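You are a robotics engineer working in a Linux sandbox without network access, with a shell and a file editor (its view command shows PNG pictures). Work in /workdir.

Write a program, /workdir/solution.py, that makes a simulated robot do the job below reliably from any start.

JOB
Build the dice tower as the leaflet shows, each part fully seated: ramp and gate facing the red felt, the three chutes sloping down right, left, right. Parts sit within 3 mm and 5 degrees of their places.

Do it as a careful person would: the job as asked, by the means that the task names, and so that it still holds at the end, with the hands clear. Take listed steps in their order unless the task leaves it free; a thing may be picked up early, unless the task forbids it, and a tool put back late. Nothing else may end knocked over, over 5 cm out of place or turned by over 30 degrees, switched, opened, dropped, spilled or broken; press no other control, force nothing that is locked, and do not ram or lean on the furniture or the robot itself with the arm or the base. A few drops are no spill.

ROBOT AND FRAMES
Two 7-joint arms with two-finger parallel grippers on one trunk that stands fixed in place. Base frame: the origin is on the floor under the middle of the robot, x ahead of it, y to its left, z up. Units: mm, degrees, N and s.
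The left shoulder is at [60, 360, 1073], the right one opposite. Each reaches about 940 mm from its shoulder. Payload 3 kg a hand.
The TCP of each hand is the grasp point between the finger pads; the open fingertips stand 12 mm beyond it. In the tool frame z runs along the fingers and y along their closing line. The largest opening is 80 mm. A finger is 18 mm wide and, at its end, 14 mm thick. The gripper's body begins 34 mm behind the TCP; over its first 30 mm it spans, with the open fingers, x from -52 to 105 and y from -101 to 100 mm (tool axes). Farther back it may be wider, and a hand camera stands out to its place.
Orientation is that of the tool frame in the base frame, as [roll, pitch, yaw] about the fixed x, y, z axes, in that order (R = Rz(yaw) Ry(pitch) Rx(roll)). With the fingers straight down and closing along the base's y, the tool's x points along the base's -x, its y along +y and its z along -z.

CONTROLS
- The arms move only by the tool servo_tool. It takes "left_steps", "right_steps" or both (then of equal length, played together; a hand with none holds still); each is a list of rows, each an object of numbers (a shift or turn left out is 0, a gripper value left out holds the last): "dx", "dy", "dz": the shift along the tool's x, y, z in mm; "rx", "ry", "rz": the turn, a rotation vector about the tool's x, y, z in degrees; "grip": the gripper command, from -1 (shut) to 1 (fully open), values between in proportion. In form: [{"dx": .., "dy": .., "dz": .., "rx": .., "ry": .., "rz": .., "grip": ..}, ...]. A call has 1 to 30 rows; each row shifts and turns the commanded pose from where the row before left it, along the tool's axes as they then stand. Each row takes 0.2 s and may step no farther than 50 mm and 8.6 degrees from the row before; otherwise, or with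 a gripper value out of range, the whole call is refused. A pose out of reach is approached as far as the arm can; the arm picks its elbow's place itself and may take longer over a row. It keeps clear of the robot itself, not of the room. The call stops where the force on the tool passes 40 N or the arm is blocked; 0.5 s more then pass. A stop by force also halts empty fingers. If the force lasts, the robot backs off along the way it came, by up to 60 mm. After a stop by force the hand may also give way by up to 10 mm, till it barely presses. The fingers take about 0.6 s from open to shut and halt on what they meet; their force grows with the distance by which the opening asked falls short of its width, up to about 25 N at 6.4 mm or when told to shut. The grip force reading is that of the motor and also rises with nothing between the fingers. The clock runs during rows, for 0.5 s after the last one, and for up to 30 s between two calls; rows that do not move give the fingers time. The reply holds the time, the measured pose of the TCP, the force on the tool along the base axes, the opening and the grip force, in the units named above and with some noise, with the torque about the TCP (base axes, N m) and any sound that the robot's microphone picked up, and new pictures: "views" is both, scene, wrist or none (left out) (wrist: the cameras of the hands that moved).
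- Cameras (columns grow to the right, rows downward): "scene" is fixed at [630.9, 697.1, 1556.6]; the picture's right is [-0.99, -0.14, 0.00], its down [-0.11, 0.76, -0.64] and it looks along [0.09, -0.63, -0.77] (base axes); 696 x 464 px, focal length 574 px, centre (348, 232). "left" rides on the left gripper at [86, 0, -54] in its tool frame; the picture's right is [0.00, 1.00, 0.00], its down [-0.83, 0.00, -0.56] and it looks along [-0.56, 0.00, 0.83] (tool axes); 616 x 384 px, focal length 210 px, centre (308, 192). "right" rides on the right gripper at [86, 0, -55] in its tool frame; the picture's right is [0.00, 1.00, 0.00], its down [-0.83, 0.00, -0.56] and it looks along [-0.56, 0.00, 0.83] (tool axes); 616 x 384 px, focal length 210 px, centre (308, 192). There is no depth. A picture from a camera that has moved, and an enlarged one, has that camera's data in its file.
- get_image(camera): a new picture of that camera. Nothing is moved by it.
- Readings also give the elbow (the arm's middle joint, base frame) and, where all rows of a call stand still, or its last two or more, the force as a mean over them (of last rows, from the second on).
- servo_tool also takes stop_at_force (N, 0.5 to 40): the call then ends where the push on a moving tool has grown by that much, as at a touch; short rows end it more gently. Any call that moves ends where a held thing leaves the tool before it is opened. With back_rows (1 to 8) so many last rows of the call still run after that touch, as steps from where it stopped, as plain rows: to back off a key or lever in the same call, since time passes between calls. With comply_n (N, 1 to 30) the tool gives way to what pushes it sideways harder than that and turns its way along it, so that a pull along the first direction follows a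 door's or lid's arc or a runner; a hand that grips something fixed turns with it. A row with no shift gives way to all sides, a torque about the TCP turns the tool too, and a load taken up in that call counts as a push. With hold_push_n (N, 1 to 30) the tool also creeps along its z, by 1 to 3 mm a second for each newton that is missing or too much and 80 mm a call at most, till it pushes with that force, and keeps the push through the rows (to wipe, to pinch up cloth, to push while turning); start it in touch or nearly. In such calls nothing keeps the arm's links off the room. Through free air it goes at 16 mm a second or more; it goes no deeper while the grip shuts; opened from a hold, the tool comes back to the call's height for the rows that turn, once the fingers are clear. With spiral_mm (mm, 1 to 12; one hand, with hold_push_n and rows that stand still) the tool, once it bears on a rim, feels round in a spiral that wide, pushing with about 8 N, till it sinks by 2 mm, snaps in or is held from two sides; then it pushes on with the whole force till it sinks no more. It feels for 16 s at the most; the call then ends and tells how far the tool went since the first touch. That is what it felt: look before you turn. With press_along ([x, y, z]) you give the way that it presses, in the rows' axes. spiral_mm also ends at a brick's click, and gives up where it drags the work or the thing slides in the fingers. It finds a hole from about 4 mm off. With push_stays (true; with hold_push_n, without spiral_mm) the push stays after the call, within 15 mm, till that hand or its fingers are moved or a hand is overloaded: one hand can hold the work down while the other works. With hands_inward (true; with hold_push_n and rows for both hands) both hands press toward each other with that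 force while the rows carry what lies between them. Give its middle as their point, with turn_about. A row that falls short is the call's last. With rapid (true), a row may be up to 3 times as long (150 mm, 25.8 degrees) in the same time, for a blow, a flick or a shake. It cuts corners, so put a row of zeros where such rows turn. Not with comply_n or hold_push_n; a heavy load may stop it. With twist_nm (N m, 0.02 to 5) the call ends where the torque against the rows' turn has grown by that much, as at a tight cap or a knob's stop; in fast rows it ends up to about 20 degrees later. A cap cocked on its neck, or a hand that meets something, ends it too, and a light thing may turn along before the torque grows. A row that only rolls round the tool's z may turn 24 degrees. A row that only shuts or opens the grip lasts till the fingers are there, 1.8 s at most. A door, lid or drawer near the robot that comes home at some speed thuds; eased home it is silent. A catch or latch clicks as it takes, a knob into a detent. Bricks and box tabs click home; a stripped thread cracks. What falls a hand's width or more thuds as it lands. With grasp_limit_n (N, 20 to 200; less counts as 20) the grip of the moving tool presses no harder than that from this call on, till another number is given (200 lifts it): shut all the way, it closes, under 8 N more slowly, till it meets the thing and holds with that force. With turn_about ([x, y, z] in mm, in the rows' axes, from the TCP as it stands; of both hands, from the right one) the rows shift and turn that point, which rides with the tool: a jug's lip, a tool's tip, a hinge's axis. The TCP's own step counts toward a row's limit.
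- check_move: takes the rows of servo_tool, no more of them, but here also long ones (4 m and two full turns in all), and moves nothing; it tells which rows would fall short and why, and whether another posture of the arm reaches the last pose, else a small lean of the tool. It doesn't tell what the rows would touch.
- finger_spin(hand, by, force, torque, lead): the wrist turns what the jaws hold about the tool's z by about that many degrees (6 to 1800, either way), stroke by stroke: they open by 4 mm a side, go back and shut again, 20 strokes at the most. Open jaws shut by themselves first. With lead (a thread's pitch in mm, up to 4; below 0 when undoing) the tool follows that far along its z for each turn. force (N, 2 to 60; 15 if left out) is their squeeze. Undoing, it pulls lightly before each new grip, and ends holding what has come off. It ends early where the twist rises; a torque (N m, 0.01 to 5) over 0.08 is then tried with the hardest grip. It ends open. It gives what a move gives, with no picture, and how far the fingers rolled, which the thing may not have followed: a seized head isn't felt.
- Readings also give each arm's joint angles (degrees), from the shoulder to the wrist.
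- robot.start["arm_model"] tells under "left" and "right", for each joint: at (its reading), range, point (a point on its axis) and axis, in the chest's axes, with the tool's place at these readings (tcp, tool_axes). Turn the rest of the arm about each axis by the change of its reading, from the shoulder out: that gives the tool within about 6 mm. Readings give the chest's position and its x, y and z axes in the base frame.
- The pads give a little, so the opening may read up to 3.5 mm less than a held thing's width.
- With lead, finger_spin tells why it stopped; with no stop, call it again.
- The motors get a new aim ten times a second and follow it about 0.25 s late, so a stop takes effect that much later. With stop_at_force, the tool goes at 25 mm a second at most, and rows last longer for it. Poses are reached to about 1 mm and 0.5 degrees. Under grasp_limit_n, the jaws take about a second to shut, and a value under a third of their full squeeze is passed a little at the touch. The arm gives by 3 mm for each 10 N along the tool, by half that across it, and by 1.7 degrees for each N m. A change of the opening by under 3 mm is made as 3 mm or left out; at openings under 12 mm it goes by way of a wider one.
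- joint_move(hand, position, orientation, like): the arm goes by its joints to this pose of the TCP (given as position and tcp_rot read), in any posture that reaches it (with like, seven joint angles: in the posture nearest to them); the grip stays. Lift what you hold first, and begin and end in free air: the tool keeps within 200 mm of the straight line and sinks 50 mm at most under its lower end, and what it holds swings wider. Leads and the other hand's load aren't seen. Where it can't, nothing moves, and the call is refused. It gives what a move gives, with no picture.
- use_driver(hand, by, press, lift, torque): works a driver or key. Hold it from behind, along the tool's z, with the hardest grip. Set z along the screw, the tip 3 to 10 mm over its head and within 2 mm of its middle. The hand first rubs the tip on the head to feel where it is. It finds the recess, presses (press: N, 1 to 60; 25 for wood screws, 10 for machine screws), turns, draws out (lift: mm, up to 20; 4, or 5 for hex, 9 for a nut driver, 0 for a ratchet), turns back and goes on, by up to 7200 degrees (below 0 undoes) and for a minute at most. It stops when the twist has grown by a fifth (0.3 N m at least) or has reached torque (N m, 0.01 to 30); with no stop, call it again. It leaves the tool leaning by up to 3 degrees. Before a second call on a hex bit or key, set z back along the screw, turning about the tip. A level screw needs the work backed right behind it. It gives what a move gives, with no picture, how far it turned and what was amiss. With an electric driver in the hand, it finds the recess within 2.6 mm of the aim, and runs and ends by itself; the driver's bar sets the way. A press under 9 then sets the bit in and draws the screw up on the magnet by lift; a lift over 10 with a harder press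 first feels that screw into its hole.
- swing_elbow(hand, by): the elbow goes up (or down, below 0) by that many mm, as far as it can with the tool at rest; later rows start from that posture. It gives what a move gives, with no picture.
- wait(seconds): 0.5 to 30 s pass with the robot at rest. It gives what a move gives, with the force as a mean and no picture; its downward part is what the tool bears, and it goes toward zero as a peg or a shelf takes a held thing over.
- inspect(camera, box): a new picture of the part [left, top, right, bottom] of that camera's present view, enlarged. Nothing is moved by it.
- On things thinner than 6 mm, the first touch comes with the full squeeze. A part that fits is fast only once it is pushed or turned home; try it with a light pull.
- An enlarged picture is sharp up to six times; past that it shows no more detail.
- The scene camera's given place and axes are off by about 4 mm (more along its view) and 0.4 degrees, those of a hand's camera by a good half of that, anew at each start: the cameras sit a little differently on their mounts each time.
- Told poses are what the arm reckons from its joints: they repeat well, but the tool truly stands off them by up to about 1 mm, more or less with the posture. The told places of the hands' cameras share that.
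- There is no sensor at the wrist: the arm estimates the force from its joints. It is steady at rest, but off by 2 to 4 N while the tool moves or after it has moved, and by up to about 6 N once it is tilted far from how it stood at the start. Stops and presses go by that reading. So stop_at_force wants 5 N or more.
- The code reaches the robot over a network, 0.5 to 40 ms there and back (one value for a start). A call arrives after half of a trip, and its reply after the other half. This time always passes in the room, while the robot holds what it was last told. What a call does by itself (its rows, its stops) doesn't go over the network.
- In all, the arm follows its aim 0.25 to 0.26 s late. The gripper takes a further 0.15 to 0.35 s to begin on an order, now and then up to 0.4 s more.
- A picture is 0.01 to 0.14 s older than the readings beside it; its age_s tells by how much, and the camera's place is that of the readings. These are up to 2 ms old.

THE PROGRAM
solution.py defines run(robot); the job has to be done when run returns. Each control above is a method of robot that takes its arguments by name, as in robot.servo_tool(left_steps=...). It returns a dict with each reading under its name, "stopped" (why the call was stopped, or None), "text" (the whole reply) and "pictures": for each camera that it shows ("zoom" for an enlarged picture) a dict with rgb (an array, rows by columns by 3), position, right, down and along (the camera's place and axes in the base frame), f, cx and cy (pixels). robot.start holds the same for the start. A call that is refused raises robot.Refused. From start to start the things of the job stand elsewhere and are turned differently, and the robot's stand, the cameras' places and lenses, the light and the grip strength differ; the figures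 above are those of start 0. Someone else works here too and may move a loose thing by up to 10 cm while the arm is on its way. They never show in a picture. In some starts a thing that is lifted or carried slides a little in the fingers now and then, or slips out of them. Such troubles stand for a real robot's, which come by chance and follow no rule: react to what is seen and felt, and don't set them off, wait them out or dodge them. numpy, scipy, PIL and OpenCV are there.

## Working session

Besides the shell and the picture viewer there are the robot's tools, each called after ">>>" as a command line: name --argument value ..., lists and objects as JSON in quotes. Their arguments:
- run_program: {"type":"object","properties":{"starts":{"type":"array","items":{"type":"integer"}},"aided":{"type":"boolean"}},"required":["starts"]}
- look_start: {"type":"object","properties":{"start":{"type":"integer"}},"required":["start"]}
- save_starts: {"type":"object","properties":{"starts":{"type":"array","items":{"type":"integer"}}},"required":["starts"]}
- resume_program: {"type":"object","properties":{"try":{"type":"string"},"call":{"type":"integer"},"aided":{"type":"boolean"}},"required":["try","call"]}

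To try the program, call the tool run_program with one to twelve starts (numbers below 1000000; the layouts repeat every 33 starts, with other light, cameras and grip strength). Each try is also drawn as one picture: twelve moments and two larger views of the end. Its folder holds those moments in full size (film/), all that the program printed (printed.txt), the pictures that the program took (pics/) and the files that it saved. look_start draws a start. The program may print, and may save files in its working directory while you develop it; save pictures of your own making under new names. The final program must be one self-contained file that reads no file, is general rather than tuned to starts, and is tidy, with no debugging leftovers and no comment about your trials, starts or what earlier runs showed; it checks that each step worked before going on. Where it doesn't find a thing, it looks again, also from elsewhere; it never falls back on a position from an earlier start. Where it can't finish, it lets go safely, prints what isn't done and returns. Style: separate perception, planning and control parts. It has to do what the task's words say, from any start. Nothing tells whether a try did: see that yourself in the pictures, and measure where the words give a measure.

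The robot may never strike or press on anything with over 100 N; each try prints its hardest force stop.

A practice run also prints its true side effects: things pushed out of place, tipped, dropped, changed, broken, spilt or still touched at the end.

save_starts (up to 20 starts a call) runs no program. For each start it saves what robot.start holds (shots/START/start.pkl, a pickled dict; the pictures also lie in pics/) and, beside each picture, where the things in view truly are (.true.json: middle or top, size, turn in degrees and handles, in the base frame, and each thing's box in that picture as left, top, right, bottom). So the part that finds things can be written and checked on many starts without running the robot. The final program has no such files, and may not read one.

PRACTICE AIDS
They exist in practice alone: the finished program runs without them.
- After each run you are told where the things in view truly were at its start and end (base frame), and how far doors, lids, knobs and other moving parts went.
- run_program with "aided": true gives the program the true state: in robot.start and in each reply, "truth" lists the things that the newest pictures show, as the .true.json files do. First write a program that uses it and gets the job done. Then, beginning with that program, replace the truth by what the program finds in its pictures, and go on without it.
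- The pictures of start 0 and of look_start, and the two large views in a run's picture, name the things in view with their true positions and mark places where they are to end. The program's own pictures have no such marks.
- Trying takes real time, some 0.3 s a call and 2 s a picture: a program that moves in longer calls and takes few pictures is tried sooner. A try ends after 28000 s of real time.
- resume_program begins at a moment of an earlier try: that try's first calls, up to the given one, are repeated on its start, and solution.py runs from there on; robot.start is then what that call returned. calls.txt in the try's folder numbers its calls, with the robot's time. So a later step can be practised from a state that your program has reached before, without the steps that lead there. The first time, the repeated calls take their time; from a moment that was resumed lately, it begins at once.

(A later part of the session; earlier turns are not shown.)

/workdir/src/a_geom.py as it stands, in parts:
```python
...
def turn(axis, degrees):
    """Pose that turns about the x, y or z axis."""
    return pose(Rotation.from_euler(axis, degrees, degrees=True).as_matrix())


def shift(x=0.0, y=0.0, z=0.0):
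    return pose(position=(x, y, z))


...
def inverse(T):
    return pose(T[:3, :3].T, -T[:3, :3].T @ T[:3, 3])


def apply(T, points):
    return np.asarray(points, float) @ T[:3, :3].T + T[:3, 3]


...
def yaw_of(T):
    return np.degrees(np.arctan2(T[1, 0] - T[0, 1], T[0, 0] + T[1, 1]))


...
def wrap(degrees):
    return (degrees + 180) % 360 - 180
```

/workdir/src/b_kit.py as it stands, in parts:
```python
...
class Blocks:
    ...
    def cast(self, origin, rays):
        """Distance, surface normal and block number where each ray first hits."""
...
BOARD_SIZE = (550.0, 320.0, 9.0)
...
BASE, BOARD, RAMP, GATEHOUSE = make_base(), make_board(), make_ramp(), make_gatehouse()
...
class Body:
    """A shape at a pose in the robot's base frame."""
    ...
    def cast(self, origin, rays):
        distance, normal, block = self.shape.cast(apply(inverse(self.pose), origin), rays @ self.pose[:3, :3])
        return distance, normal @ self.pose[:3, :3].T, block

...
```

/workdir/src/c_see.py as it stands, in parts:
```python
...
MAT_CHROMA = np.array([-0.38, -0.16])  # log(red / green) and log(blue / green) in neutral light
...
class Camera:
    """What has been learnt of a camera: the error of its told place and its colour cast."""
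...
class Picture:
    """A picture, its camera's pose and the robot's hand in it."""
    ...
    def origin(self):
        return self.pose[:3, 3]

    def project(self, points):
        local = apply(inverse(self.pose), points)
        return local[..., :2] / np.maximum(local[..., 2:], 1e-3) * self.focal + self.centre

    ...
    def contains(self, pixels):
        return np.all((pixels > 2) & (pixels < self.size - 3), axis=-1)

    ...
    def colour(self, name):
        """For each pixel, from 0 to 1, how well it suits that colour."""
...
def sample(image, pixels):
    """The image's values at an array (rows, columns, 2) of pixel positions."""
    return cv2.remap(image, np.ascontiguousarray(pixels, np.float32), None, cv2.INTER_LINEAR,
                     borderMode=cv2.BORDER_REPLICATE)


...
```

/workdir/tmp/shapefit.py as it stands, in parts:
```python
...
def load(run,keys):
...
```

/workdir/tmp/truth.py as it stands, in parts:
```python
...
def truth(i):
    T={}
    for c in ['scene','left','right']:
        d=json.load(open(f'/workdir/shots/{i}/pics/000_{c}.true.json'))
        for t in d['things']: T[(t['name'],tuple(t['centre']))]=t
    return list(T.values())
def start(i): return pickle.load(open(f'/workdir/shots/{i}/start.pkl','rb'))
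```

```bash
cd /workdir; cat src/c_see.py src/e_arm.py
```

```text
from b_kit import *
#--


# ======================================================================================
# Perception: pictures
# ======================================================================================

MAT_CHROMA = np.array([-0.38, -0.16])  # log(red / green) and log(blue / green) in neutral light


def soft(value, width):
    """Near 1 where the value is above zero, near 0 below."""
    return 0.5 + 0.5 * np.tanh(value / width)


class Camera:
    """What has been learnt of a camera: the error of its told place and its colour cast."""

    def __init__(self):
        self.mount = np.eye(4)
        self.cast = np.zeros(2)


class Picture:
    """A picture, its camera's pose and the robot's hand in it."""

    def __init__(self, data, camera, tool=None, opening=0.0):
        right = unit(np.asarray(data["right"], float))
        along = unit(data["along"] - right * (right @ data["along"]))
        self.told = pose(np.c_[right, np.cross(along, right), along], data["position"])
        self.camera, self.tool = camera, tool
        self.focal, self.centre = float(data["f"]), np.array([data["cx"], data["cy"]]) - 0.5
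        self.rgb = np.asarray(data["rgb"], np.float32)
        self.size = np.array(self.rgb.shape[1::-1])
        self.tone = cv2.GaussianBlur(np.sqrt(self.rgb + 8) / 6, (0, 0), 0.6)
        self.hand = None
        if tool is not None:
            blocks = hand_boxes(opening)[:2 * len(FINGER) + 1]
            padded = [block + np.sign(block - block.mean(0)) * [1.5, 0.5, 1.5] for block in blocks]
            self.hand = Body(Blocks(padded), tool)
        self._colours = {}

    @property
    def pose(self):
        return self.told @ self.camera.mount

    @property
    def origin(self):
        return self.pose[:3, 3]

    def project(self, points):
        local = apply(inverse(self.pose), points)
        return local[..., :2] / np.maximum(local[..., 2:], 1e-3) * self.focal + self.centre

    def rays(self, pixels):
        flat = (np.asarray(pixels) - self.centre) / self.focal
        return unit(np.concatenate([flat, np.ones_like(flat[..., :1])], -1)) @ self.pose[:3, :3].T

    def on_plane(self, pixels, z):
        rays = self.rays(pixels)
        return self.origin + rays * (z - self.origin[2]) / np.minimum(rays[..., 2:], -1e-3)

    def contains(self, pixels):
        return np.all((pixels > 2) & (pixels < self.size - 3), axis=-1)

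    def outline(self, bodies):
        """Mask of the pixels that the bodies cover."""
        mask = np.zeros(self.size[::-1], np.uint8)
        for body in bodies:
            for block in body.shape.blocks:
                pixels = self.project(apply(body.pose, block)).clip(-5000, 5000)
                cv2.fillConvexPoly(mask, cv2.convexHull(pixels.round().astype(np.int32)), 1)
        return mask > 0

    def chroma(self):
        logs = np.log(cv2.GaussianBlur(self.rgb, (0, 0), 0.8) + 12)
        return logs[..., 0] - logs[..., 1], logs[..., 2] - logs[..., 1], logs.mean(2)

    def colour(self, name):
        """For each pixel, from 0 to 1, how well it suits that colour."""
        key = tuple(self.camera.cast)
        if key not in self._colours:
            red, blue, _ = self.chroma()
            red, blue = red - self.camera.cast[0], blue - self.camera.cast[1]
            maps = {"orange": soft(red - 0.2, 0.08) * soft(-0.16 - blue, 0.05),
                    "purple": soft(blue + 0.3 * red - 0.11, 0.05) * soft(red + 0.25, 0.05),
                    "red": soft(red - 0.22, 0.06) * soft(0.15 - np.abs(blue), 0.04),
                    "green": soft(-0.23 - red, 0.05) * soft(-0.06 - blue, 0.03),
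                    "grey": soft(0.22 - np.abs(red + 0.01), 0.05) * soft(0.2 - np.abs(blue + 0.06), 0.04)}
            self._colours = {key: {name: value.astype(np.float32) for name, value in maps.items()}}
        return self._colours[key][name]


def sample(image, pixels):
    """The image's values at an array (rows, columns, 2) of pixel positions."""
    return cv2.remap(image, np.ascontiguousarray(pixels, np.float32), None, cv2.INTER_LINEAR,
                     borderMode=cv2.BORDER_REPLICATE)


# ======================================================================================
# Perception: fitting a shape's edges to those in pictures
# ======================================================================================

class EdgeMatch:
    """A body's visible edge points in one picture, each with the picture's edges near it.

    offsets (mm across the edge) and strengths (0 to 1) hold a few candidates for each point.
    """

    CANDIDATES = 5

    def __init__(self, body, picture, others, reach):
        self.picture = picture
        points, tangents = apply(body.pose, body.shape.edges), body.shape.tangents @ body.pose[:3, :3].T
        seen = picture.contains(picture.project(points))
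        for other in list(others) + [picture.hand]:
            if other is not None and other is not body and seen.any():
                seen[seen] = ~other.hides(picture.origin, points[seen])
        self.points = points[:0]
        if seen.any():
            self._keep_visible(body, points[seen], tangents[seen])
        if len(self.points):
            self._find_edges(body.shape, reach)

    def _keep_visible(self, body, points, tangents):
        """Looks just past each point on both sides: an edge shows where the two looks differ."""
        origin = self.picture.origin
        across = unit(np.cross(tangents, points - origin))
        hits = [body.cast(origin, unit(points + side * 0.15 * across - origin)) for side in (-1, 1)]
        depth = np.minimum([hit[0] for hit in hits], 1e5)
        normals = np.array([hit[1] for hit in hits])
        paint = np.where(depth < 1e5, np.array(body.shape.paint)[[hit[2] for hit in hits]], "")
        bent = (normals[0] * normals[1]).sum(1) < 0.97
        keep = depth.min(0) > np.linalg.norm(points - origin, axis=1) - 1.0
        keep &= (paint[0] != paint[1]) | ((paint[0] != "") & (bent | (np.abs(depth[0] - depth[1]) > 2)))
        self.points, self.across, self.tangents = points[keep], across[keep], tangents[keep]
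        self.paint = paint[:, keep]
        lighter = np.diff(normals[:, keep, 2], axis=0)[0]
        same = self.paint[0] == self.paint[1]
        self.lighter = np.where(same & (np.abs(lighter) > 0.5), np.sign(lighter), 0)
        self.weights = np.where(same & (self.lighter == 0), 0.35, 1.0)

    def _find_edges(self, shape, reach):
        picture = self.picture
        pixels = picture.project(self.points)
        along = picture.project(self.points + self.tangents) - pixels
        normal = unit(along)[:, ::-1] * [1, -1]
        scale = ((picture.project(self.points + self.across) - pixels) * normal).sum(1)
        normal *= np.sign(scale)[:, None]
        self.pixel = 1 / np.abs(scale)
        half = int(reach / np.median(self.pixel)) + 5
        steps = np.arange(-half, half + 1.0)
        line = pixels[:, None] + normal[:, None] * steps[:, None]
        tone = np.mean([sample(picture.tone, line + slide * along[:, None]) for slide in (-0.8, -0.4, 0, 0.4, 0.8)], 0)
        change = tone[:, 2:] - tone[:, :-2]
        contrast = np.linalg.norm(change, axis=2)
        strength = contrast ** 2 / (contrast ** 2 + 0.07 ** 2)
        strength *= np.where(change.sum(2) * self.lighter[:, None] < 0, 0.25, 1)
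        for colour in set(shape.paint):
            suits = sample(picture.colour(colour), line)
            suits = np.pad(suits, ((0, 0), (1, 1)), mode="edge")
            for side, beside in ((0, suits[:, :-4]), (1, suits[:, 4:])):
                own = (self.paint[side] == colour)[:, None]
                foreign = (self.paint[1 - side] == colour)[:, None] & ~own
                strength *= np.where(own, 0.15 + 0.85 * beside, np.where(foreign, 1 - 0.4 * beside, 1))
        before, here, after = contrast[:, :-2], contrast[:, 1:-1], contrast[:, 2:]
        offsets = steps[2:-2] + 0.5 * (before - after) / np.minimum(before - 2 * here + after, -1e-6)
        strength = strength[:, 1:-1] * ((here > before) & (here >= after))
        nearness = 1 - 0.5 * np.abs(steps[2:-2]) / half
        best = np.argsort(-strength * nearness, axis=1)[:, :self.CANDIDATES]
        self.offsets = np.take_along_axis(offsets, best, 1).clip(-half, half) * self.pixel[:, None]
        self.strengths = np.take_along_axis(strength, best, 1)

    def slopes(self, pivot):
        """How each point's offset grows with a twist of the body about the pivot."""
        return np.c_[self.across, np.cross(self.points - pivot, self.across)]


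def match_edges(bodies, pictures, others, reach):
    matches = [EdgeMatch(body, picture, list(others) + list(bodies), reach) for picture in pictures for body in bodies]
    return [match for match in matches if len(match.points)]


def stacked(matches, name):
    return np.concatenate([getattr(match, name) for match in matches])


def agreement(residuals, strengths, widths):
    return strengths * np.exp(-0.5 * (residuals / widths[:, None]) ** 2)


def solve_offsets(matches, slopes, prior, pull, spread, tries):
    """The change of parameters that lays the most edge points on picture edges.

    Robust least squares with a shrinking catch width, from several first guesses at once.
    prior is the information matrix of the parameters and pull their expected change.
    """
    every = slice(None, None, len(slopes) // 900 + 1 if tries > 1 else 1)
    offsets, strengths, weights, pixel = (stacked(matches, name)[every].astype(np.float32)
                                          for name in ("offsets", "strengths", "weights", "pixel"))
    slopes = slopes[every]
    finest = np.maximum(0.8 * pixel, 0.2)
    worth = 0.1 * weights
    scatter = np.linalg.inv(slopes.T @ slopes / len(slopes) / spread ** 2 * 3 + prior)
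    guesses = np.random.default_rng(0).standard_normal((tries, len(pull))) @ np.linalg.cholesky(scatter).T
    guesses[0] = 0
    products = (slopes[:, :, None] * slopes[:, None, :]).reshape(len(slopes), -1)
    for width in np.geomspace(0.6 * spread, 0.2 * spread, 9):
        widths = np.maximum(finest, width)
        residuals = offsets - (guesses @ slopes.T).astype(np.float32)[..., None]
        likeness = agreement(residuals, strengths, widths)
        best = likeness.argmax(2)[..., None]
        trust = np.take_along_axis(likeness, best, 2)[..., 0] * worth / widths ** 2
        errors = np.take_along_axis(residuals, best, 2)[..., 0]
        normal = (trust @ products).reshape(tries, len(pull), -1) + prior
        guesses += np.linalg.solve(normal, ((trust * errors) @ slopes + (pull - guesses) @ prior)[..., None])[..., 0]
    likeness = agreement(offsets - (guesses @ slopes.T)[..., None], strengths, widths).max(2)
    merit = likeness @ worth - 0.5 * np.einsum("ki,ij,kj->k", guesses - pull, prior, guesses - pull)
    return guesses[merit.argmax()]


def doubt(shifts, turns, axes=np.eye(3)):
    """Information matrix of a pose known to within these mm and degrees along the given axes."""
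    both = np.kron(np.eye(2), axes)
    return both @ np.diag(1 / np.r_[np.broadcast_to(shifts, 3), np.radians(np.broadcast_to(turns, 3))] ** 2) @ both.T


MOUNT_DOUBT = doubt((2.5, 2.5, 5), 0.4)


def move_together(bodies, where):
    """Moves the bodies as one, so that the first comes to that pose."""
    change = where @ inverse(bodies[0].pose)
    for body in bodies:
        body.pose = change @ body.pose


def fit(bodies, pictures, others=(), prior=doubt(8, 10), spreads=(4, 1.5, 0.6), cameras=()):
    """Moves the bodies as one till their edges lie on those in the pictures.

    The mounts of the given cameras are corrected along with them. Returns how well they match.
    """
    expected = bodies[0].pose
    priors = block_diag(prior, *[MOUNT_DOUBT] * len(cameras))
    for spread in spreads:
        matches = match_edges(bodies, pictures, others, 2 * spread)
        if not matches:
            return 0.0
        slopes = np.vstack([np.hstack([match.slopes(bodies[0].pose[:3, 3])] + [
            -match.slopes(match.picture.origin) @ np.kron(np.eye(2), match.picture.told[:3, :3])
            * (match.picture.camera is camera) for camera in cameras]) for match in matches])
        pull = np.concatenate([twist_between(bodies[0].pose, expected)]
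                              + [twist_between(camera.mount, np.eye(4)) for camera in cameras])
        change = solve_offsets(matches, slopes, priors, pull, spread, 24 if spread > 1 else 1).reshape(-1, 6)
        move_together(bodies, nudged(bodies[0].pose, change[0]))
        for camera, twist in zip(cameras, change[1:]):
            camera.mount = nudged(camera.mount, twist)
    return match_score(bodies, pictures, others)[0]


def match_score(bodies, pictures, others=(), slack=0.35):
    """The share of the bodies' visible edges that the pictures bear out, and how many those are."""
    matches = match_edges(bodies, pictures, others, 2 * slack)
    if not matches:
        return 0.0, 0.0
    widths, weights = np.maximum(0.8 * stacked(matches, "pixel"), slack), stacked(matches, "weights")
    likeness = agreement(stacked(matches, "offsets"), stacked(matches, "strengths"), widths).max(1)
    return float(likeness @ weights / weights.sum()), float(weights.sum())
from c_see import *
#--


# ======================================================================================
# Planning: what an arm can reach
# ======================================================================================

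FINGERS_DOWN = pose(np.diag([-1.0, 1.0, -1.0]))
LENS = pose([[0, -0.8266, -0.5628], [1, 0, 0], [0, -0.5628, 0.8266]], (86, 0, -54.5))  # in the tool frame
UPPER_ARM, FOREARM, WRIST_ASIDE, WRIST_BACK = 326.6, 392.8, 88.0, 207.0


def tool_pose(position, yaw=0.0, pitch=0.0):
    """Fingers down with the camera looking along yaw; a pitch below 0 points them that way too."""
    return shift(*position) @ turn("z", yaw) @ turn("y", pitch) @ FINGERS_DOWN


def swing_and_spin(tool):
    """The tool's lean from straight down, as a rotation vector, and its yaw without that lean."""
    axis = np.cross(-UP, tool[:3, 2])
    swing = unit(axis) * np.arctan2(np.linalg.norm(axis), -tool[2, 2])
    upright = Rotation.from_rotvec(-swing).as_matrix() @ tool[:3, :3] @ FINGERS_DOWN[:3, :3]
    return swing, yaw_of(upright)


class Posture:
    """How an arm stands, elbow up, with its tool at a pose."""

    def __init__(self, shoulder, side, tool):
        fingers = tool[:3, 2]
        self.knuckle = tool[:3, 3] - WRIST_BACK * fingers
        forearm = unit(unit(self.knuckle - shoulder) - 0.5 * UP)
        for _ in range(4):
            outward = unit(forearm - fingers * (forearm @ fingers))
            self.wrist = self.knuckle - WRIST_ASIDE * outward
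            self.stretch = np.linalg.norm(self.wrist - shoulder)
            line = (self.wrist - shoulder) / self.stretch
            above = unit(UP - line * line[2])
            dip = np.arccos(min((FOREARM ** 2 + self.stretch ** 2 - UPPER_ARM ** 2) / (2 * FOREARM * self.stretch), 1))
            self.elbow = self.wrist - FOREARM * (np.cos(dip) * line - np.sin(dip) * above)
            forearm = np.cos(dip + 0.21) * line - np.sin(dip + 0.21) * above
        self.bend = np.degrees(np.arccos(np.clip(forearm @ fingers, -1, 1)))
        self.roll = wrap(side * np.degrees(np.arctan2(-outward @ tool[:3, 1], -outward @ tool[:3, 0])) + 45)

    @property
    def strain(self):
        """0 in an easy posture, 1 at the limits of the arm's length or of a wrist joint."""
        return max(0.0, (self.stretch - 660) / 43, (abs(self.roll) - 125) / 27,
                   (35 - self.bend) / 20, (self.bend - 120) / 30)


class Reach:
    """One arm's reach, and the poses on a straight way between two poses."""

    def __init__(self, start, hand):
        chest = pose(np.array(start["chest axes"]).T, start["chest position"])
        self.shoulder = apply(chest, start["arm_model"][hand]["point"][0])
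        self.side = 1 if hand == "left" else -1

    def posture(self, tool):
        return Posture(self.shoulder, self.side, tool)

    def between(self, first, last, step, step_turn):
        """Evenly spaced poses after first up to last, turning the way that the wrist allows."""
        (swing0, spin0), (swing1, spin1) = swing_and_spin(first), swing_and_spin(last)
        spin = wrap(spin1 - spin0)
        rolled = self.side * (self.posture(last).roll - self.posture(first).roll)
        spin += 360 * np.round((rolled - spin) / 360)
        turning = np.hypot(spin, np.degrees(np.linalg.norm(swing1 - swing0)))
        count = int(max(np.linalg.norm(last[:3, 3] - first[:3, 3]) / step, turning / step_turn)) + 1
        return [pose(Rotation.from_rotvec(swing0 + share * (swing1 - swing0)).as_matrix(),
                     first[:3, 3] + share * (last[:3, 3] - first[:3, 3])) @ turn("z", spin0 + share * spin)
                @ FINGERS_DOWN for share in np.arange(1, count + 1) / count]

    def viewpoint(self, lens, yaw, pitch):
        """Tool pose that puts the camera there, or as near to it as the arm goes with ease."""
        tool = tool_pose(lens, yaw, pitch) @ shift(*-LENS[:3, 3])
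        back = unit((self.shoulder - lens) * [1, 1, 0])
        while self.posture(tool).stretch > 685:
            tool = shift(*5 * back) @ tool
        return tool
```

```bash
cd /workdir; cat tmp/survey.py tmp/dev.py tmp/truth.py tmp/sheet.py tmp/build.py
```

```text
import pickle
class Arm:
    def __init__(self, robot, hand, state):
        self.robot, self.hand, self.state = robot, hand, state
        self.reach = Reach(robot.start, hand); self.camera = Camera()
        self.aim = self.tool
    @property
    def tool(self):
        r = self.state['r']
        return pose(Rotation.from_euler("xyz", r[self.hand + "_tcp_rot"], degrees=True).as_matrix(), r[self.hand + "_position"])
    def go(self, goal):
        rows = []
        for p in self.reach.between(self.aim, goal, 40, 7.5):
            d = inverse(self.aim) @ p; self.aim = p
            rows.append(dict(zip(("dx","dy","dz","rx","ry","rz"), map(float, np.r_[d[:3,3], Rotation.from_matrix(d[:3,:3]).as_rotvec(degrees=True)]))))
        rows += [{}, {}]
        for i in range(0, len(rows), 30):
            self.state['r'] = self.robot.servo_tool(**{self.hand + "_steps": rows[i:i+30]})
        P = self.reach.posture(goal); r=self.state['r']
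        print(self.hand, goal[:3,3].round(), np.round(gap(goal, self.tool),2), r['stopped'], r[self.hand+"_joint angles"], 'model', round(P.stretch), round(P.bend), round(P.roll-45), P.elbow.round(), r[self.hand+'_elbow'])
    def snap(self, tag, point=None, half=None):
        if point is None: z = self.robot.get_image(camera=self.hand)["pictures"][self.hand]
        else:
            q = apply(inverse(self.tool @ LENS), point); u = q[:2]/q[2]*210+[308,192]; h = half*210/q[2]*np.array([616/384,1])
            u = np.clip(u, h, [616,384]-h)
            z = self.robot.inspect(camera=self.hand, box=[int(x) for x in np.r_[u-h,u+h]])["pictures"]["zoom"]
        self.state['pics'].append(dict(z, hand=self.hand, tool=self.tool, tag=tag))
STATIONS = {"left": [((-170, 190, 280), 0, 8), ((-10, 300, 270), -90, 15), ((110, 130, 290), -170, 25), ((-170, 0, 210), 0, -15)],
            "right": [((-170, -170, 280), 0, 8), ((-40, -290, 270), 90, 15), ((60, -150, 290), 175, 25)]}
def run(robot):
    T = robot.start['truth']; state = dict(r=robot.start, pics=[])
    base = np.array([t for t in T if t['name'] == 'dice tower base'][0]['centre'])
    bd = [t for t in T if 'board' in t['name']]
    M = np.r_[(bd[0]['centre'] if bd else base)[:2], 749]
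    A = {h: Arm(robot, h, state) for h in ("left", "right")}
    A["right"].go(tool_pose((430, -420, 1080)))
    for h in A:
        for off, yaw, pitch in STATIONS[h]:
            A[h].go(A[h].reach.viewpoint(M + off, yaw, pitch))
            A[h].snap('wide'); A[h].snap('base', base, 85)
        A[h].go(tool_pose((430, 420 * A[h].reach.side, 1080)))
    truth = {}
    pickle.dump(dict(pics=state['pics'], truth=T, start={k:v for k,v in robot.start.items()}), open('survey.pkl', 'wb'))
import sys,glob,pickle,time
sys.path.insert(0,'/workdir/src')
from c_see import *
def overlay(bodies,pic,others=(),sc=1.,crop=None):
    im=cv2.resize(np.ascontiguousarray(pic.rgb[...,::-1]).astype(np.uint8),None,fx=sc,fy=sc,interpolation=cv2.INTER_CUBIC)
    for m in match_edges(bodies,[pic],others,.7):
        lk=agreement(m.offsets,m.strengths,np.maximum(.8*m.pixel,.35)).max(1)
        for p,l in zip(pic.project(m.points),lk): cv2.circle(im,tuple(np.round(((p+.5)*sc-.5)*16).astype(int)),12,(0,255,255) if l>.4 else (0,0,255),-1,cv2.LINE_AA,4)
    return im
def sheet(ims,cols=3,out='/workdir/tmp/m.png'):
    ims=list(ims)
    while len(ims)%cols: ims.append(ims[0]*0)
    cv2.imwrite(out,np.vstack([np.hstack(ims[i:i+cols]) for i in range(0,len(ims),cols)]))
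def ps(T): return f"[{T[0,3]:.2f} {T[1,3]:.2f} {T[2,3]:.2f}] yaw {yaw_of(T):.2f} lean {lean_of(T):.2f}"
import json,pickle
def truth(i):
    T={}
    for c in ['scene','left','right']:
        d=json.load(open(f'/workdir/shots/{i}/pics/000_{c}.true.json'))
        for t in d['things']: T[(t['name'],tuple(t['centre']))]=t
    return list(T.values())
def start(i): return pickle.load(open(f'/workdir/shots/{i}/start.pkl','rb'))
import cv2,glob,numpy as np,sys
# usage: sheet.py rundir pattern first last cols [scale]
d,pat,a,b,cols=sys.argv[1],sys.argv[2],int(sys.argv[3]),int(sys.argv[4]),int(sys.argv[5])
sc=float(sys.argv[6]) if len(sys.argv)>6 else 1
d=glob.glob(f'/workdir/runs/{d}*')[0]
f=sorted(glob.glob(f'{d}/pics/*{pat}*.png'))[a:b]
ims=[]
for x in f:
    im=cv2.imread(x); im=cv2.resize(im,(int(616*sc),int(384*sc)),interpolation=cv2.INTER_AREA if sc<1 else cv2.INTER_CUBIC)
    cv2.putText(im,x.split('/')[-1][:-4],(3,14),0,.5,(0,255,255),1); ims.append(im)
while len(ims)%cols: ims.append(ims[0]*0)
cv2.imwrite('/workdir/tmp/m.png',np.vstack([np.hstack(ims[i:i+cols]) for i in range(0,len(ims),cols)]))
import sys,glob
out=''
for f in sys.argv[1:]:
    s=open(f).read()
    if '#--\n' in s: s=s.split('#--\n',1)[1]
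    out+=s
open('/workdir/solution.py','w').write(out)
```

```bash
cd /workdir; python3 tmp/sheet.py 009_start25 left 1 9 3 0.9; ls runs/009_start25/pics; python3 - <<'E'
import pickle
d=pickle.load(open('/workdir/runs/009_start25/survey.pkl','rb'))
for t in d['truth']: print(t)
print([ (p['hand'],p['tag'],p['rgb'].shape,round(p['f'])) for p in d['pics']])
print(d['start'].keys())
E
```

```text
000_left.json
000_left.png
000_right.json
000_right.png
000_scene.json
000_scene.png
003_left.json
003_left.png
004_zoom.json
004_zoom.png
007_left.json
007_left.png
008_zoom.json
008_zoom.png
010_left.json
010_left.png
011_zoom.json
011_zoom.png
014_left.json
014_left.png
015_zoom.json
015_zoom.png
019_right.json
019_right.png
020_zoom.json
020_zoom.png
022_right.json
022_right.png
023_zoom.json
023_zoom.png
026_right.json
026_right.png
027_zoom.json
027_zoom.png
{'name': 'dice tower base', 'centre': [762.0, 80.0, 760.0], 'size': [74.0, 165.0, 22.0], 'yaw': -90.0, 'tilt': 0, 'foot_top_z': [749.0, 771.0]}
{'name': 'dice ramp', 'centre': [594.0, 262.0, 763.0], 'size': [45.0, 45.0, 32.0], 'yaw': 75.0, 'tilt': 15, 'foot_top_z': [740.0, 785.0]}
{'name': 'gatehouse', 'centre': [835.0, -182.0, 777.0], 'size': [56.0, 56.0, 57.0], 'yaw': 70.0, 'tilt': 0, 'foot_top_z': [749.0, 806.0]}
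{'name': 'dice chute', 'centre': [752.0, 201.0, 761.0], 'size': [56.0, 56.0, 24.0], 'yaw': 80.0, 'tilt': 0, 'foot_top_z': [749.0, 773.0]}
{'name': 'tower storey', 'centre': [772.0, 290.0, 767.0], 'size': [56.0, 56.0, 36.0], 'yaw': 6.0, 'tilt': 0, 'foot_top_z': [749.0, 785.0]}
{'name': 'dice chute', 'centre': [733.0, -120.0, 761.0], 'size': [56.0, 56.0, 24.0], 'yaw': -177.0, 'tilt': 0, 'foot_top_z': [749.0, 773.0]}
{'name': 'tower storey', 'centre': [887.0, 318.0, 767.0], 'size': [56.0, 56.0, 36.0], 'yaw': -36.0, 'tilt': 0, 'foot_top_z': [749.0, 785.0]}
{'name': 'dice chute', 'centre': [607.0, -56.0, 761.0], 'size': [56.0, 56.0, 24.0], 'yaw': -24.0, 'tilt': 0, 'foot_top_z': [749.0, 773.0]}
{'name': 'tower crown', 'centre': [765.0, -35.0, 762.0], 'size': [56.0, 56.0, 26.0], 'yaw': -85.0, 'tilt': 0, 'foot_top_z': [749.0, 775.0]}
{'name': 'dice fence', 'centre': [577.0, 66.0, 748.0], 'size': [58.0, 8.0, 29.0], 'yaw': -126.0, 'tilt': 99, 'foot_top_z': [738.0, 757.0]}
{'name': 'dice tower work board', 'centre': [765.0, 80.0, 744.0], 'size': [550.0, 320.0, 9.0], 'yaw': -90.0, 'tilt': 0, 'foot_top_z': [740.0, 749.0]}
[('left', 'wide', (384, 616, 3), 210), ('left', 'base', (384, 616, 3), 711), ('left', 'wide', (384, 616, 3), 210), ('left', 'base', (384, 616, 3), 774), ('left', 'wide', (384, 616, 3), 210), ('left', 'base', (384, 616, 3), 666), ('left', 'wide', (384, 616, 3), 210), ('left', 'base', (384, 616, 3), 576), ('right', 'wide', (384, 616, 3), 210), ('right', 'base', (384, 616, 3), 711), ('right', 'wide', (384, 616, 3), 210), ('right', 'base', (384, 616, 3), 765), ('right', 'wide', (384, 616, 3), 210), ('right', 'base', (384, 616, 3), 650)]
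dict_keys(['stopped', 'text', 't', 'left_position', 'left_tcp_rot', 'left_force', 'left_moment', 'left_grip_width', 'left_grasp_force', 'left_joint angles', 'left_elbow', 'right_position', 'right_tcp_rot', 'right_force', 'right_moment', 'right_grip_width', 'right_grasp_force', 'right_joint angles', 'right_elbow', 'chest position', 'chest axes', 'truth', 'pictures', 'arm_model'])
```

View /workdir/tmp/m.png

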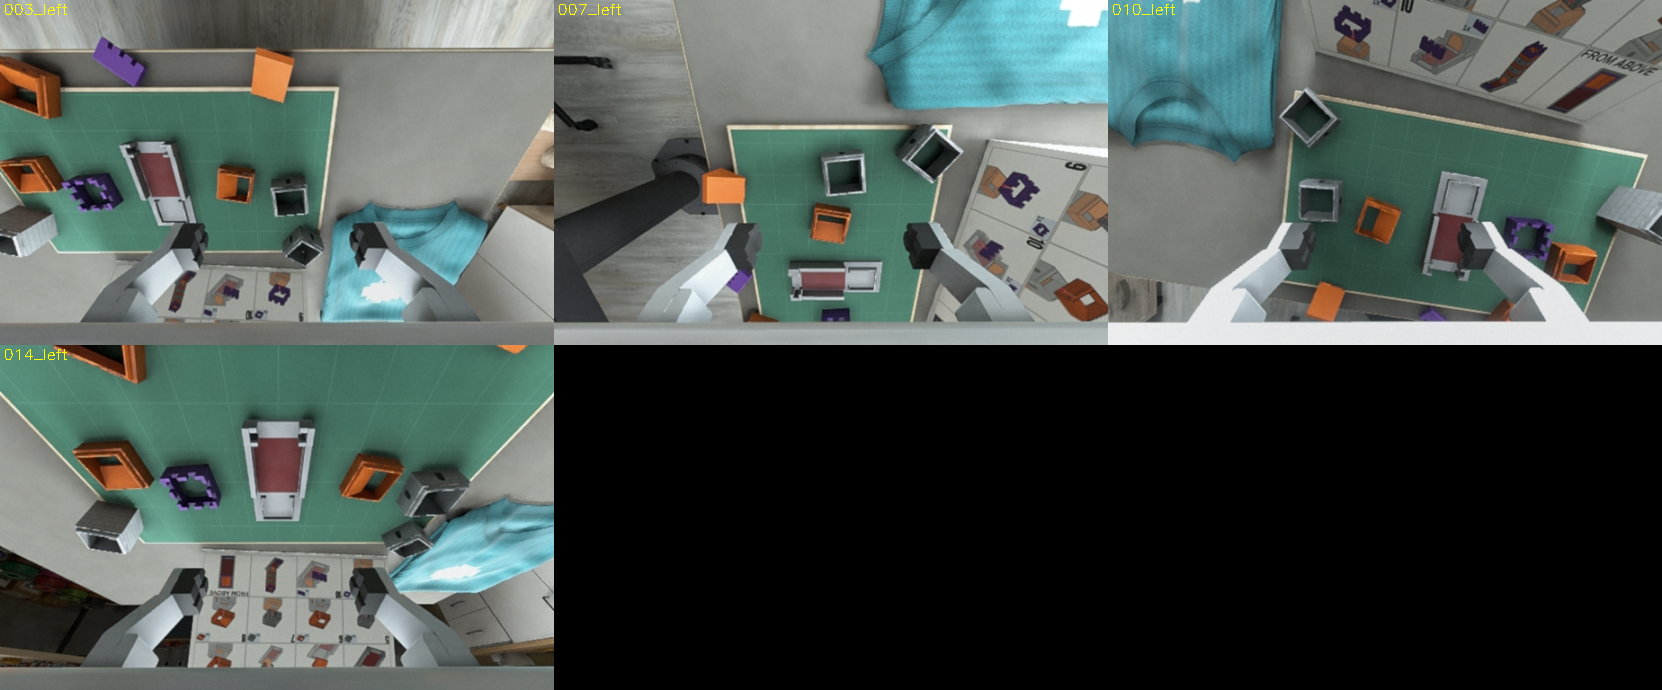

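```bash
cd /workdir/tmp; python3 - <<'E'
from truth import *
ab={'dice tower base':'B','dice ramp':'R','gatehouse':'G','dice chute':'c','tower storey':'s','tower crown':'K','dice fence':'F','dice tower work board':'W'}
for i in range(33):
    T=truth(i)
    print(i,' '.join(f"{ab.get(t['name'],t['name'][:5])}{t['centre'][0]:.0f},{t['centre'][1]:.0f}"+(f"/y{t['yaw']:.0f}" if t['name'] in('dice tower base','dice tower work board') else '')+(f"~{t['tilt']}" if t['tilt'] else '') for t in T if t['name'] in ab))
E
```

```text
0 B746,129/y-91 R678,234 G759,-72 c752,239 s850,236 c713,-173~9 s617,143 c622,-63 K806,-155~13 F699,385 W749,129/y-91
1 B829,159/y-92 R711,367 G767,-45 c812,265 s693,153 c869,-58 s797,452~11 c681,46 K777,63 F670,245~19 W832,159/y-92
2 B729,79/y-85 R586,144 G781,-230~7 c665,181 s819,198 c826,-126 s762,288 c608,-92 K735,-43 F839,303 W732,79/y-85
3 B715,72/y-89 R574,225 G818,-41 c686,244 s813,184 c728,-172 s841,281 c565,-11 K716,-75 F684,304 W717,72/y-89
4 B717,56/y-91 R632,190 G798,-166 c712,232 s846,275 c667,-126 s685,322 c583,-38 K694,-48 F573,79 W719,56/y-91
5 B716,58/y-84 R624,143 G827,-46 c707,168 s585,249 c675,-206 s750,301 c562,-22~16 K730,-104 F827,312 W718,58/y-84
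6 B708,75/y-90 R589,283 G809,-40 c670,200 s674,364~11 c703,-102 s791,304 c613,-41 K826,-158 F562,121
7 B715,61/y-86 R551,195 G824,-46 c709,170 s807,178 c715,-186 s629,171 c624,-127 K726,-54 F592,326 W717,61/y-86
8 B711,82/y-93 R575,212 G805,-39 c703,206 s759,325 c725,-132 s615,372~15 c568,-92 K707,-33 F814,327 W713,81/y-93
9 B710,94/y-89 R621,234 G846,-119 c711,204 s809,205 c745,-179 s766,320 c549,-52~14 K690,-3 F560,232 W712,94/y-89
10 B701,59/y-88 R552,193 G713,-37 c699,169 s797,173 c695,-194 s661,254 c573,-142 K835,-144 F544,274 W704,59/y-88
11 B747,111/y-91 R604,267 G846,-6 c738,219 s849,219 c715,-78 s704,403~10 c615,22 K818,-127 F839,360 W750,111/y-91
12 B719,66/y-86 R584,200 G879,-122 c696,154 s732,289 c748,-161 s829,303 c648,-125 K729,-48 F575,323 W722,67/y-86
13 B702,66/y-92 R570,185 G765,-169 c690,161 s806,173 c667,-179 s825,275 c604,-46 K698,-22 F701,313 W705,66/y-92
14 B712,80/y-90 R569,137 G812,-148 c715,190 s813,190 c684,-196 s799,333 c562,-34 K732,-14 F693,286 W715,80/y-90
15 B715,56/y-85 R629,169 G681,-178 c708,143 s561,53 c799,-147 s555,284 c559,-68~11 K712,-78 F839,287 W718,56/y-85
16 B723,85/y-92 R616,262 G823,-158 c737,215 s609,352 c718,-125 s577,99 c581,-83 K730,-215~8 F809,343 W725,85/y-92
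17 B718,62/y-91 R577,269 G669,-50 c727,223 s820,170 c733,-150 s728,311 c571,-13 K848,-150 F584,58 W721,62/y-91
18 B712,80/y-90 R546,182~14 G813,-35 c715,190 s813,190 c721,-212~12 s589,316 c584,-85 K699,-129 F757,313 W715,80/y-90
19 B732,71/y-89 R572,174 G835,-42 c737,226 s597,318 c744,-76 s577,51 c601,-40 K828,-183 F809,301 W734,71/y-89
20 B723,71/y-90 R594,119 G813,-140 c718,192 s841,278 c671,-181 s570,274 c564,-120~14 K731,-34 F832,340 W725,71/y-90
21 B721,79/y-85 R542,208~15 G700,-137 c714,189 s588,20 c799,-137 s871,299~14 c605,-120 K734,-35 F691,278 W724,79/y-85
22 B712,80/y-90 R597,199 G760,-215~10 c684,208 s842,286 c715,-130 s719,316 c567,-11 K690,-19 F641,340 W715,80/y-90
23 B726,66/y-89 R614,225 G719,-105 c726,176 s723,253 c704,-204 s825,306 c618,-78 K822,-160 F544,100~98
24 B739,81/y-91 R570,166~13 G839,-35 c719,198 s642,325 c739,-174 s848,305 c607,-67 K729,-47 F735,286 W742,81/y-91
25 B762,80/y-90 R594,262~15 G835,-182 c752,201 s772,290 c733,-120 s887,318 c607,-56 K765,-35 F577,66~99 W765,80/y-90
26 B712,130/y-90 R645,318 G816,-123 c743,358 s843,361 c708,-72 s560,129 c628,9 K715,15 F542,275~14 W715,130/y-90
27 B709,91/y-93 R546,257~13 G825,-142 c700,186 s581,157 c723,-142 s874,303 c618,-52 K707,-24 F608,363 W712,90/y-93
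28 B697,78/y-89 R581,230 G759,-126 c697,188 s795,191 c665,-167 s710,299 c588,-30 K702,-36 F576,304 W700,78/y-89
29 B675,73/y-87 R594,237 G669,-120 c680,230 s814,190 c778,-146 s675,364~16 c567,-77 K697,-212~11 F858,322 W715,81/y-90
30 B716,141/y-89 R572,207 G818,28 c716,251 s678,336 c783,-69 s548,336~16 c599,-53 K700,-219 F565,89
31 B609,58/y96 R561,163 G827,-51 c721,228 s816,174 c789,-203 s842,317 c628,-38 K729,-55 F739,112 W724,60/y-87
32 B731,72/y-88 R663,156 G776,-233~8 c761,182 s859,185 c772,-138 s719,336 c678,-25 K769,-43 F644,303 W765,72/y-88
```

```bash
cd /workdir; ls runs/009_start25 runs/009_start25/film | head -40; grep -rli leaflet runs shots start0 2>/dev/null | head; python3 - <<'E'
import sys; sys.path.insert(0,'/workdir/tmp')
from truth import *
import collections
C=collections.Counter()
for i in range(33):
    for t in truth(i): C[t['name']]+=1
print(C)
for i in range(33):
    for t in truth(i):
        if 'leaf' in t['name']: print(i,t)
E
```

```text
runs/009_start25:
calls.txt
film
film.png
pics
printed.txt
solution.py
survey.pkl

runs/009_start25/film:
00_0s.png
01_8s.png
02_8s.png
03_18s.png
04_18s.png
05_24s.png
06_24s.png
07_31s.png
08_31s.png
09_37s.png
10_37s.png
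11_37s.png
runs/009_start1/solution.py
runs/009_start0/solution.py
runs/009_start25/solution.py
Counter({'dice chute': 99, 'tower storey': 66, 'dice tower base': 33, 'dice ramp': 33, 'gatehouse': 33, 'tower crown': 33, 'dice fence': 33, 'dice tower work board': 30})
```

```bash
cd /workdir; python3 - <<'E'
import cv2,numpy as np
ims=[cv2.resize(cv2.imread(f'shots/{i}/pics/000_right.png')[:300,20:500],(320,200),interpolation=cv2.INTER_AREA) for i in range(30)]
cv2.imwrite('tmp/m.png',np.vstack([np.hstack(ims[i:i+5]) for i in range(0,30,5)]))
E
```

```text
(no output)
```

View /workdir/tmp/m.png

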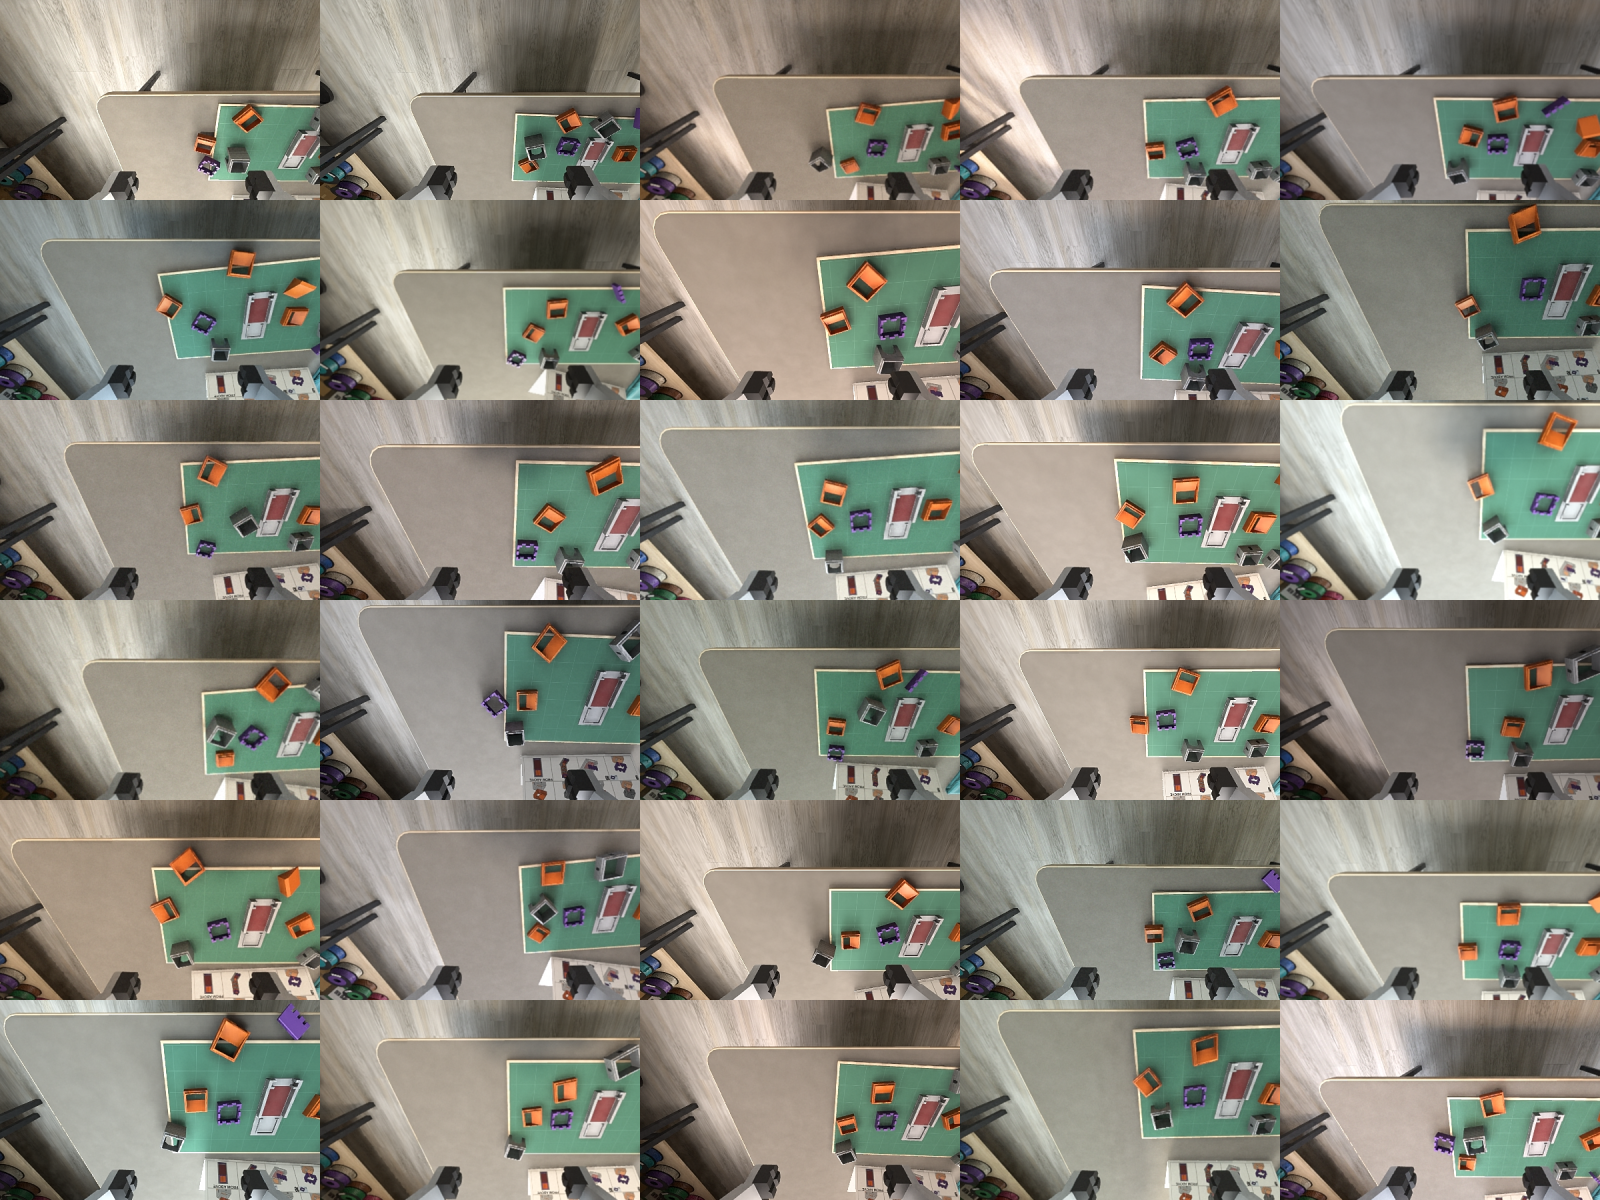

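```bash
cd /workdir; cat > src/d_find.py <<'E'
from c_see import *
#--


# ======================================================================================
# Perception: finding the board, the base and the leaflet
# ======================================================================================

def level_grid(middle, half, cell, z):
    axes = [m + np.arange(-h, h + cell / 2, cell) for m, h in zip(middle, np.broadcast_to(half, 2))]
    return np.stack(np.meshgrid(*axes, [z], indexing="ij"), -1)[:, :, 0]


def balance_on_room(picture):
    """First guess at a camera's colour cast: the room is nearly grey."""
    red, blue, _ = picture.chroma()
    plain = np.abs(red + blue) < 0.25
    if plain.any():
        picture.camera.cast = np.array([np.median(red[plain]), np.median(blue[plain])]) - ROOM_CHROMA


def balance_on_board(pictures, board):
    """Takes the cameras' colour casts from the mat, and the table's colour from round it."""
    for camera in {picture.camera for picture in pictures}:
        mat, table = [], []
        for picture in (picture for picture in pictures if picture.camera is camera):
            grid = level_grid((0, 0), np.array(BOARD_SIZE[:2]) / 2 + 50, 6, 0)
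            beyond = (np.abs(grid[..., :2]) - np.array(BOARD_SIZE[:2]) / 2).max(-1)
            pixels = picture.project(apply(board.pose, grid))
            chroma = sample(np.dstack(picture.chroma()[:2]), pixels)
            seen = picture.contains(pixels)
            mat.append(chroma[seen & (beyond < -10) & (sample(picture.colour("green"), pixels) > 0.3)])
            table.append(chroma[seen & (beyond > 15) & (sample(picture.colour("grey"), pixels) > 0.3)])
        if min(sum(map(len, mat)), sum(map(len, table))) > 100:
            camera.cast = np.median(np.vstack(mat), 0) - MAT_CHROMA
            camera.table = np.median(np.vstack(table), 0)


def find_patch(pictures, colour, size, middle, half, heights, cell):
    """Pose of the level rectangle of that size which best explains that colour in the pictures."""
    span = np.arange(-int(np.hypot(*size) / 2 / cell) - 1, int(np.hypot(*size) / 2 / cell) + 2) * cell
    offsets = np.stack(np.meshgrid(span, span, indexing="ij"), -1)
    stamps = {yaw: (size / 2 - np.abs(offsets @ turn("z", yaw)[:2, :2])).min(-1).clip(-cell / 2, cell / 2) / cell + 0.5
              for yaw in range(0, 180, 4)}
    best = (0.0, None)
    for z in heights:
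        grid = level_grid(middle, half, cell, z)
        votes = np.zeros(grid.shape[:2], np.float32)
        for picture in pictures:
            pixels = picture.project(grid)
            depth = np.maximum(apply(inverse(picture.pose), grid)[..., 2], 50)
            area = (picture.origin[2] - z) * picture.focal ** 2 / depth ** 3
            votes += (sample(picture.colour(colour), pixels) - 0.35) * area * picture.contains(pixels) * (z < picture.origin[2])
        for yaw, stamp in stamps.items():
            scores = cv2.filter2D(votes, -1, stamp, borderType=cv2.BORDER_CONSTANT)
            if scores.max() > best[0]:
                best = (scores.max(), shift(*grid.reshape(-1, 3)[scores.argmax()]) @ turn("z", yaw))
    return best[1]
E
python3 - <<'E'
import re
s=open('/workdir/src/c_see.py').read()
s=s.replace('''MAT_CHROMA = np.array([-0.38, -0.16])  # log(red / green) and log(blue / green) in neutral light
''','''MAT_CHROMA = np.array([-0.38, -0.16])  # log(red / green) and log(blue / green) in neutral light
ROOM_CHROMA = np.array([0.06, -0.1])
''')
s=s.replace('''        self.cast = np.zeros(2)
''','''        self.cast = np.zeros(2)
        self.table = ROOM_CHROMA
''')
open('/workdir/src/c_see.py','w').write(s)
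E
cat > tmp/t2.py <<'E'
from dev import *
from d_find import *
from truth import *
for i in range(33):
    S=start(i); T=truth(i)
    cams={c:Camera() for c in S['pictures']}
    P=[Picture(S['pictures'][c],cams[c]) for c in cams]
    t=time.time()
    for p in P: balance_on_room(p)
    c0=[p.camera.cast.copy() for p in P]
    M=find_patch(P,'green',BOARD.size[:2],(750,0),(450,700),range(600,900,15),12)
    balance_on_board(P,Body(BOARD,M))
    b=[t for t in T if 'board' in t['name']]
    print(i,(M[:3,3]-(np.r_[b[0]['centre'][:2],749] if b else 0)).round(),round(wrap(2*(yaw_of(M)-(b[0]['yaw'] if b else -90)))/2),[(p.camera.cast-c).round(2).tolist() for p,c in zip(P,c0)],round(time.time()-t,1))
E
cd tmp; python3 t2.py
```

```text
0 [ 7. -1.  1.] -1 [[0.02, -0.05], [0.03, -0.03], [0.03, -0.03]] 0.9
1 [-4.  5.  1.] 0 [[0.04, -0.04], [0.04, -0.04], [0.03, -0.03]] 0.9
2 [ 12.   1. -14.] 1 [[0.03, -0.05], [0.02, -0.05], [0.03, -0.04]] 0.9
3 [ 3. -4.  1.] 1 [[0.03, -0.05], [0.02, -0.04], [0.03, -0.05]] 0.9
4 [ 13. -12. -14.] -1 [[0.04, -0.05], [0.04, -0.04], [0.04, -0.04]] 0.9
5 [  2.  -2. -14.] 0 [[0.05, -0.06], [0.05, -0.06], [0.06, -0.06]] 0.9
6 [708.  68. 750.] -2 [[0.04, -0.06], [0.03, -0.05], [0.02, -0.04]] 0.9
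7 [  3.  -5. -14.] 2 [[0.04, -0.04], [0.03, -0.03], [0.03, -0.04]] 0.9
8 [-5. -1.  1.] 1 [[0.05, -0.06], [0.04, -0.05], [0.05, -0.06]] 0.9
9 [ -4.  -2. -14.] 1 [[0.03, -0.04], [0.03, -0.03], [0.03, -0.03]] 0.8
10 [  4.   9. -14.] 0 [[0.04, -0.04], [0.04, -0.05], [0.04, -0.04]] 0.9
11 [  6.  -7. -14.] -1 [[0.03, -0.04], [0.03, -0.04], [0.04, -0.04]] 0.8
12 [-2.  1.  1.] -2 [[0.04, -0.05], [0.04, -0.05], [0.04, -0.05]] 0.9
13 [  3.  14. -14.] 0 [[0.04, -0.05], [0.05, -0.05], [0.05, -0.05]] 0.9
14 [  5.   0. -14.] 2 [[0.04, -0.04], [0.04, -0.04], [0.05, -0.04]] 0.8
15 [2. 0. 1.] 1 [[0.03, -0.04], [0.03, -0.04], [0.03, -0.05]] 0.9
16 [ 7. -5.  1.] 0 [[0.03, -0.04], [0.02, -0.04], [0.03, -0.03]] 0.9
17 [ -1.  -6. -14.] -1 [[0.03, -0.05], [0.03, -0.05], [0.03, -0.04]] 0.9
18 [-7.  0.  1.] 2 [[0.03, -0.04], [0.04, -0.03], [0.04, -0.03]] 0.9
19 [10. -3.  1.] 1 [[0.03, -0.04], [0.02, -0.04], [0.03, -0.04]] 0.9
20 [7. 9. 1.] 2 [[0.03, -0.05], [0.03, -0.04], [0.03, -0.04]] 0.9
21 [  8.   1. -14.] 1 [[0.03, -0.05], [0.04, -0.05], [0.04, -0.05]] 0.9
22 [  5.   0. -14.] 2 [[0.03, -0.04], [0.03, -0.04], [0.03, -0.03]] 1.0
23 [732.  56. 750.] 2 [[0.03, -0.04], [0.03, -0.05], [0.04, -0.04]] 0.9
24 [  2. -13. -14.] -1 [[0.03, -0.04], [0.03, -0.04], [0.03, -0.04]] 0.9
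25 [  3.   0. -14.] 2 [[0.02, -0.04], [0.02, -0.04], [0.03, -0.04]] 0.9
26 [  5.  10. -14.] -2 [[0.03, -0.05], [0.04, -0.05], [0.05, -0.06]] 0.9
27 [  8.   2. -14.] 1 [[0.03, -0.05], [0.02, -0.04], [0.02, -0.04]] 1.0
28 [-4.  2.  1.] 1 [[0.05, -0.03], [0.05, -0.03], [0.03, -0.02]] 1.0
29 [  5.  11. -14.] 2 [[0.04, -0.05], [0.06, -0.05], [0.05, -0.06]] 0.9
30 [720. 140. 750.] 2 [[0.04, -0.05], [0.04, -0.04], [0.04, -0.04]] 1.0
31 [-4.  8.  1.] -1 [[0.04, -0.03], [0.02, -0.04], [0.02, -0.03]] 0.9
32 [  3. -16. -14.] 0 [[0.02, -0.04], [0.03, -0.03], [0.03, -0.04]] 0.9
```

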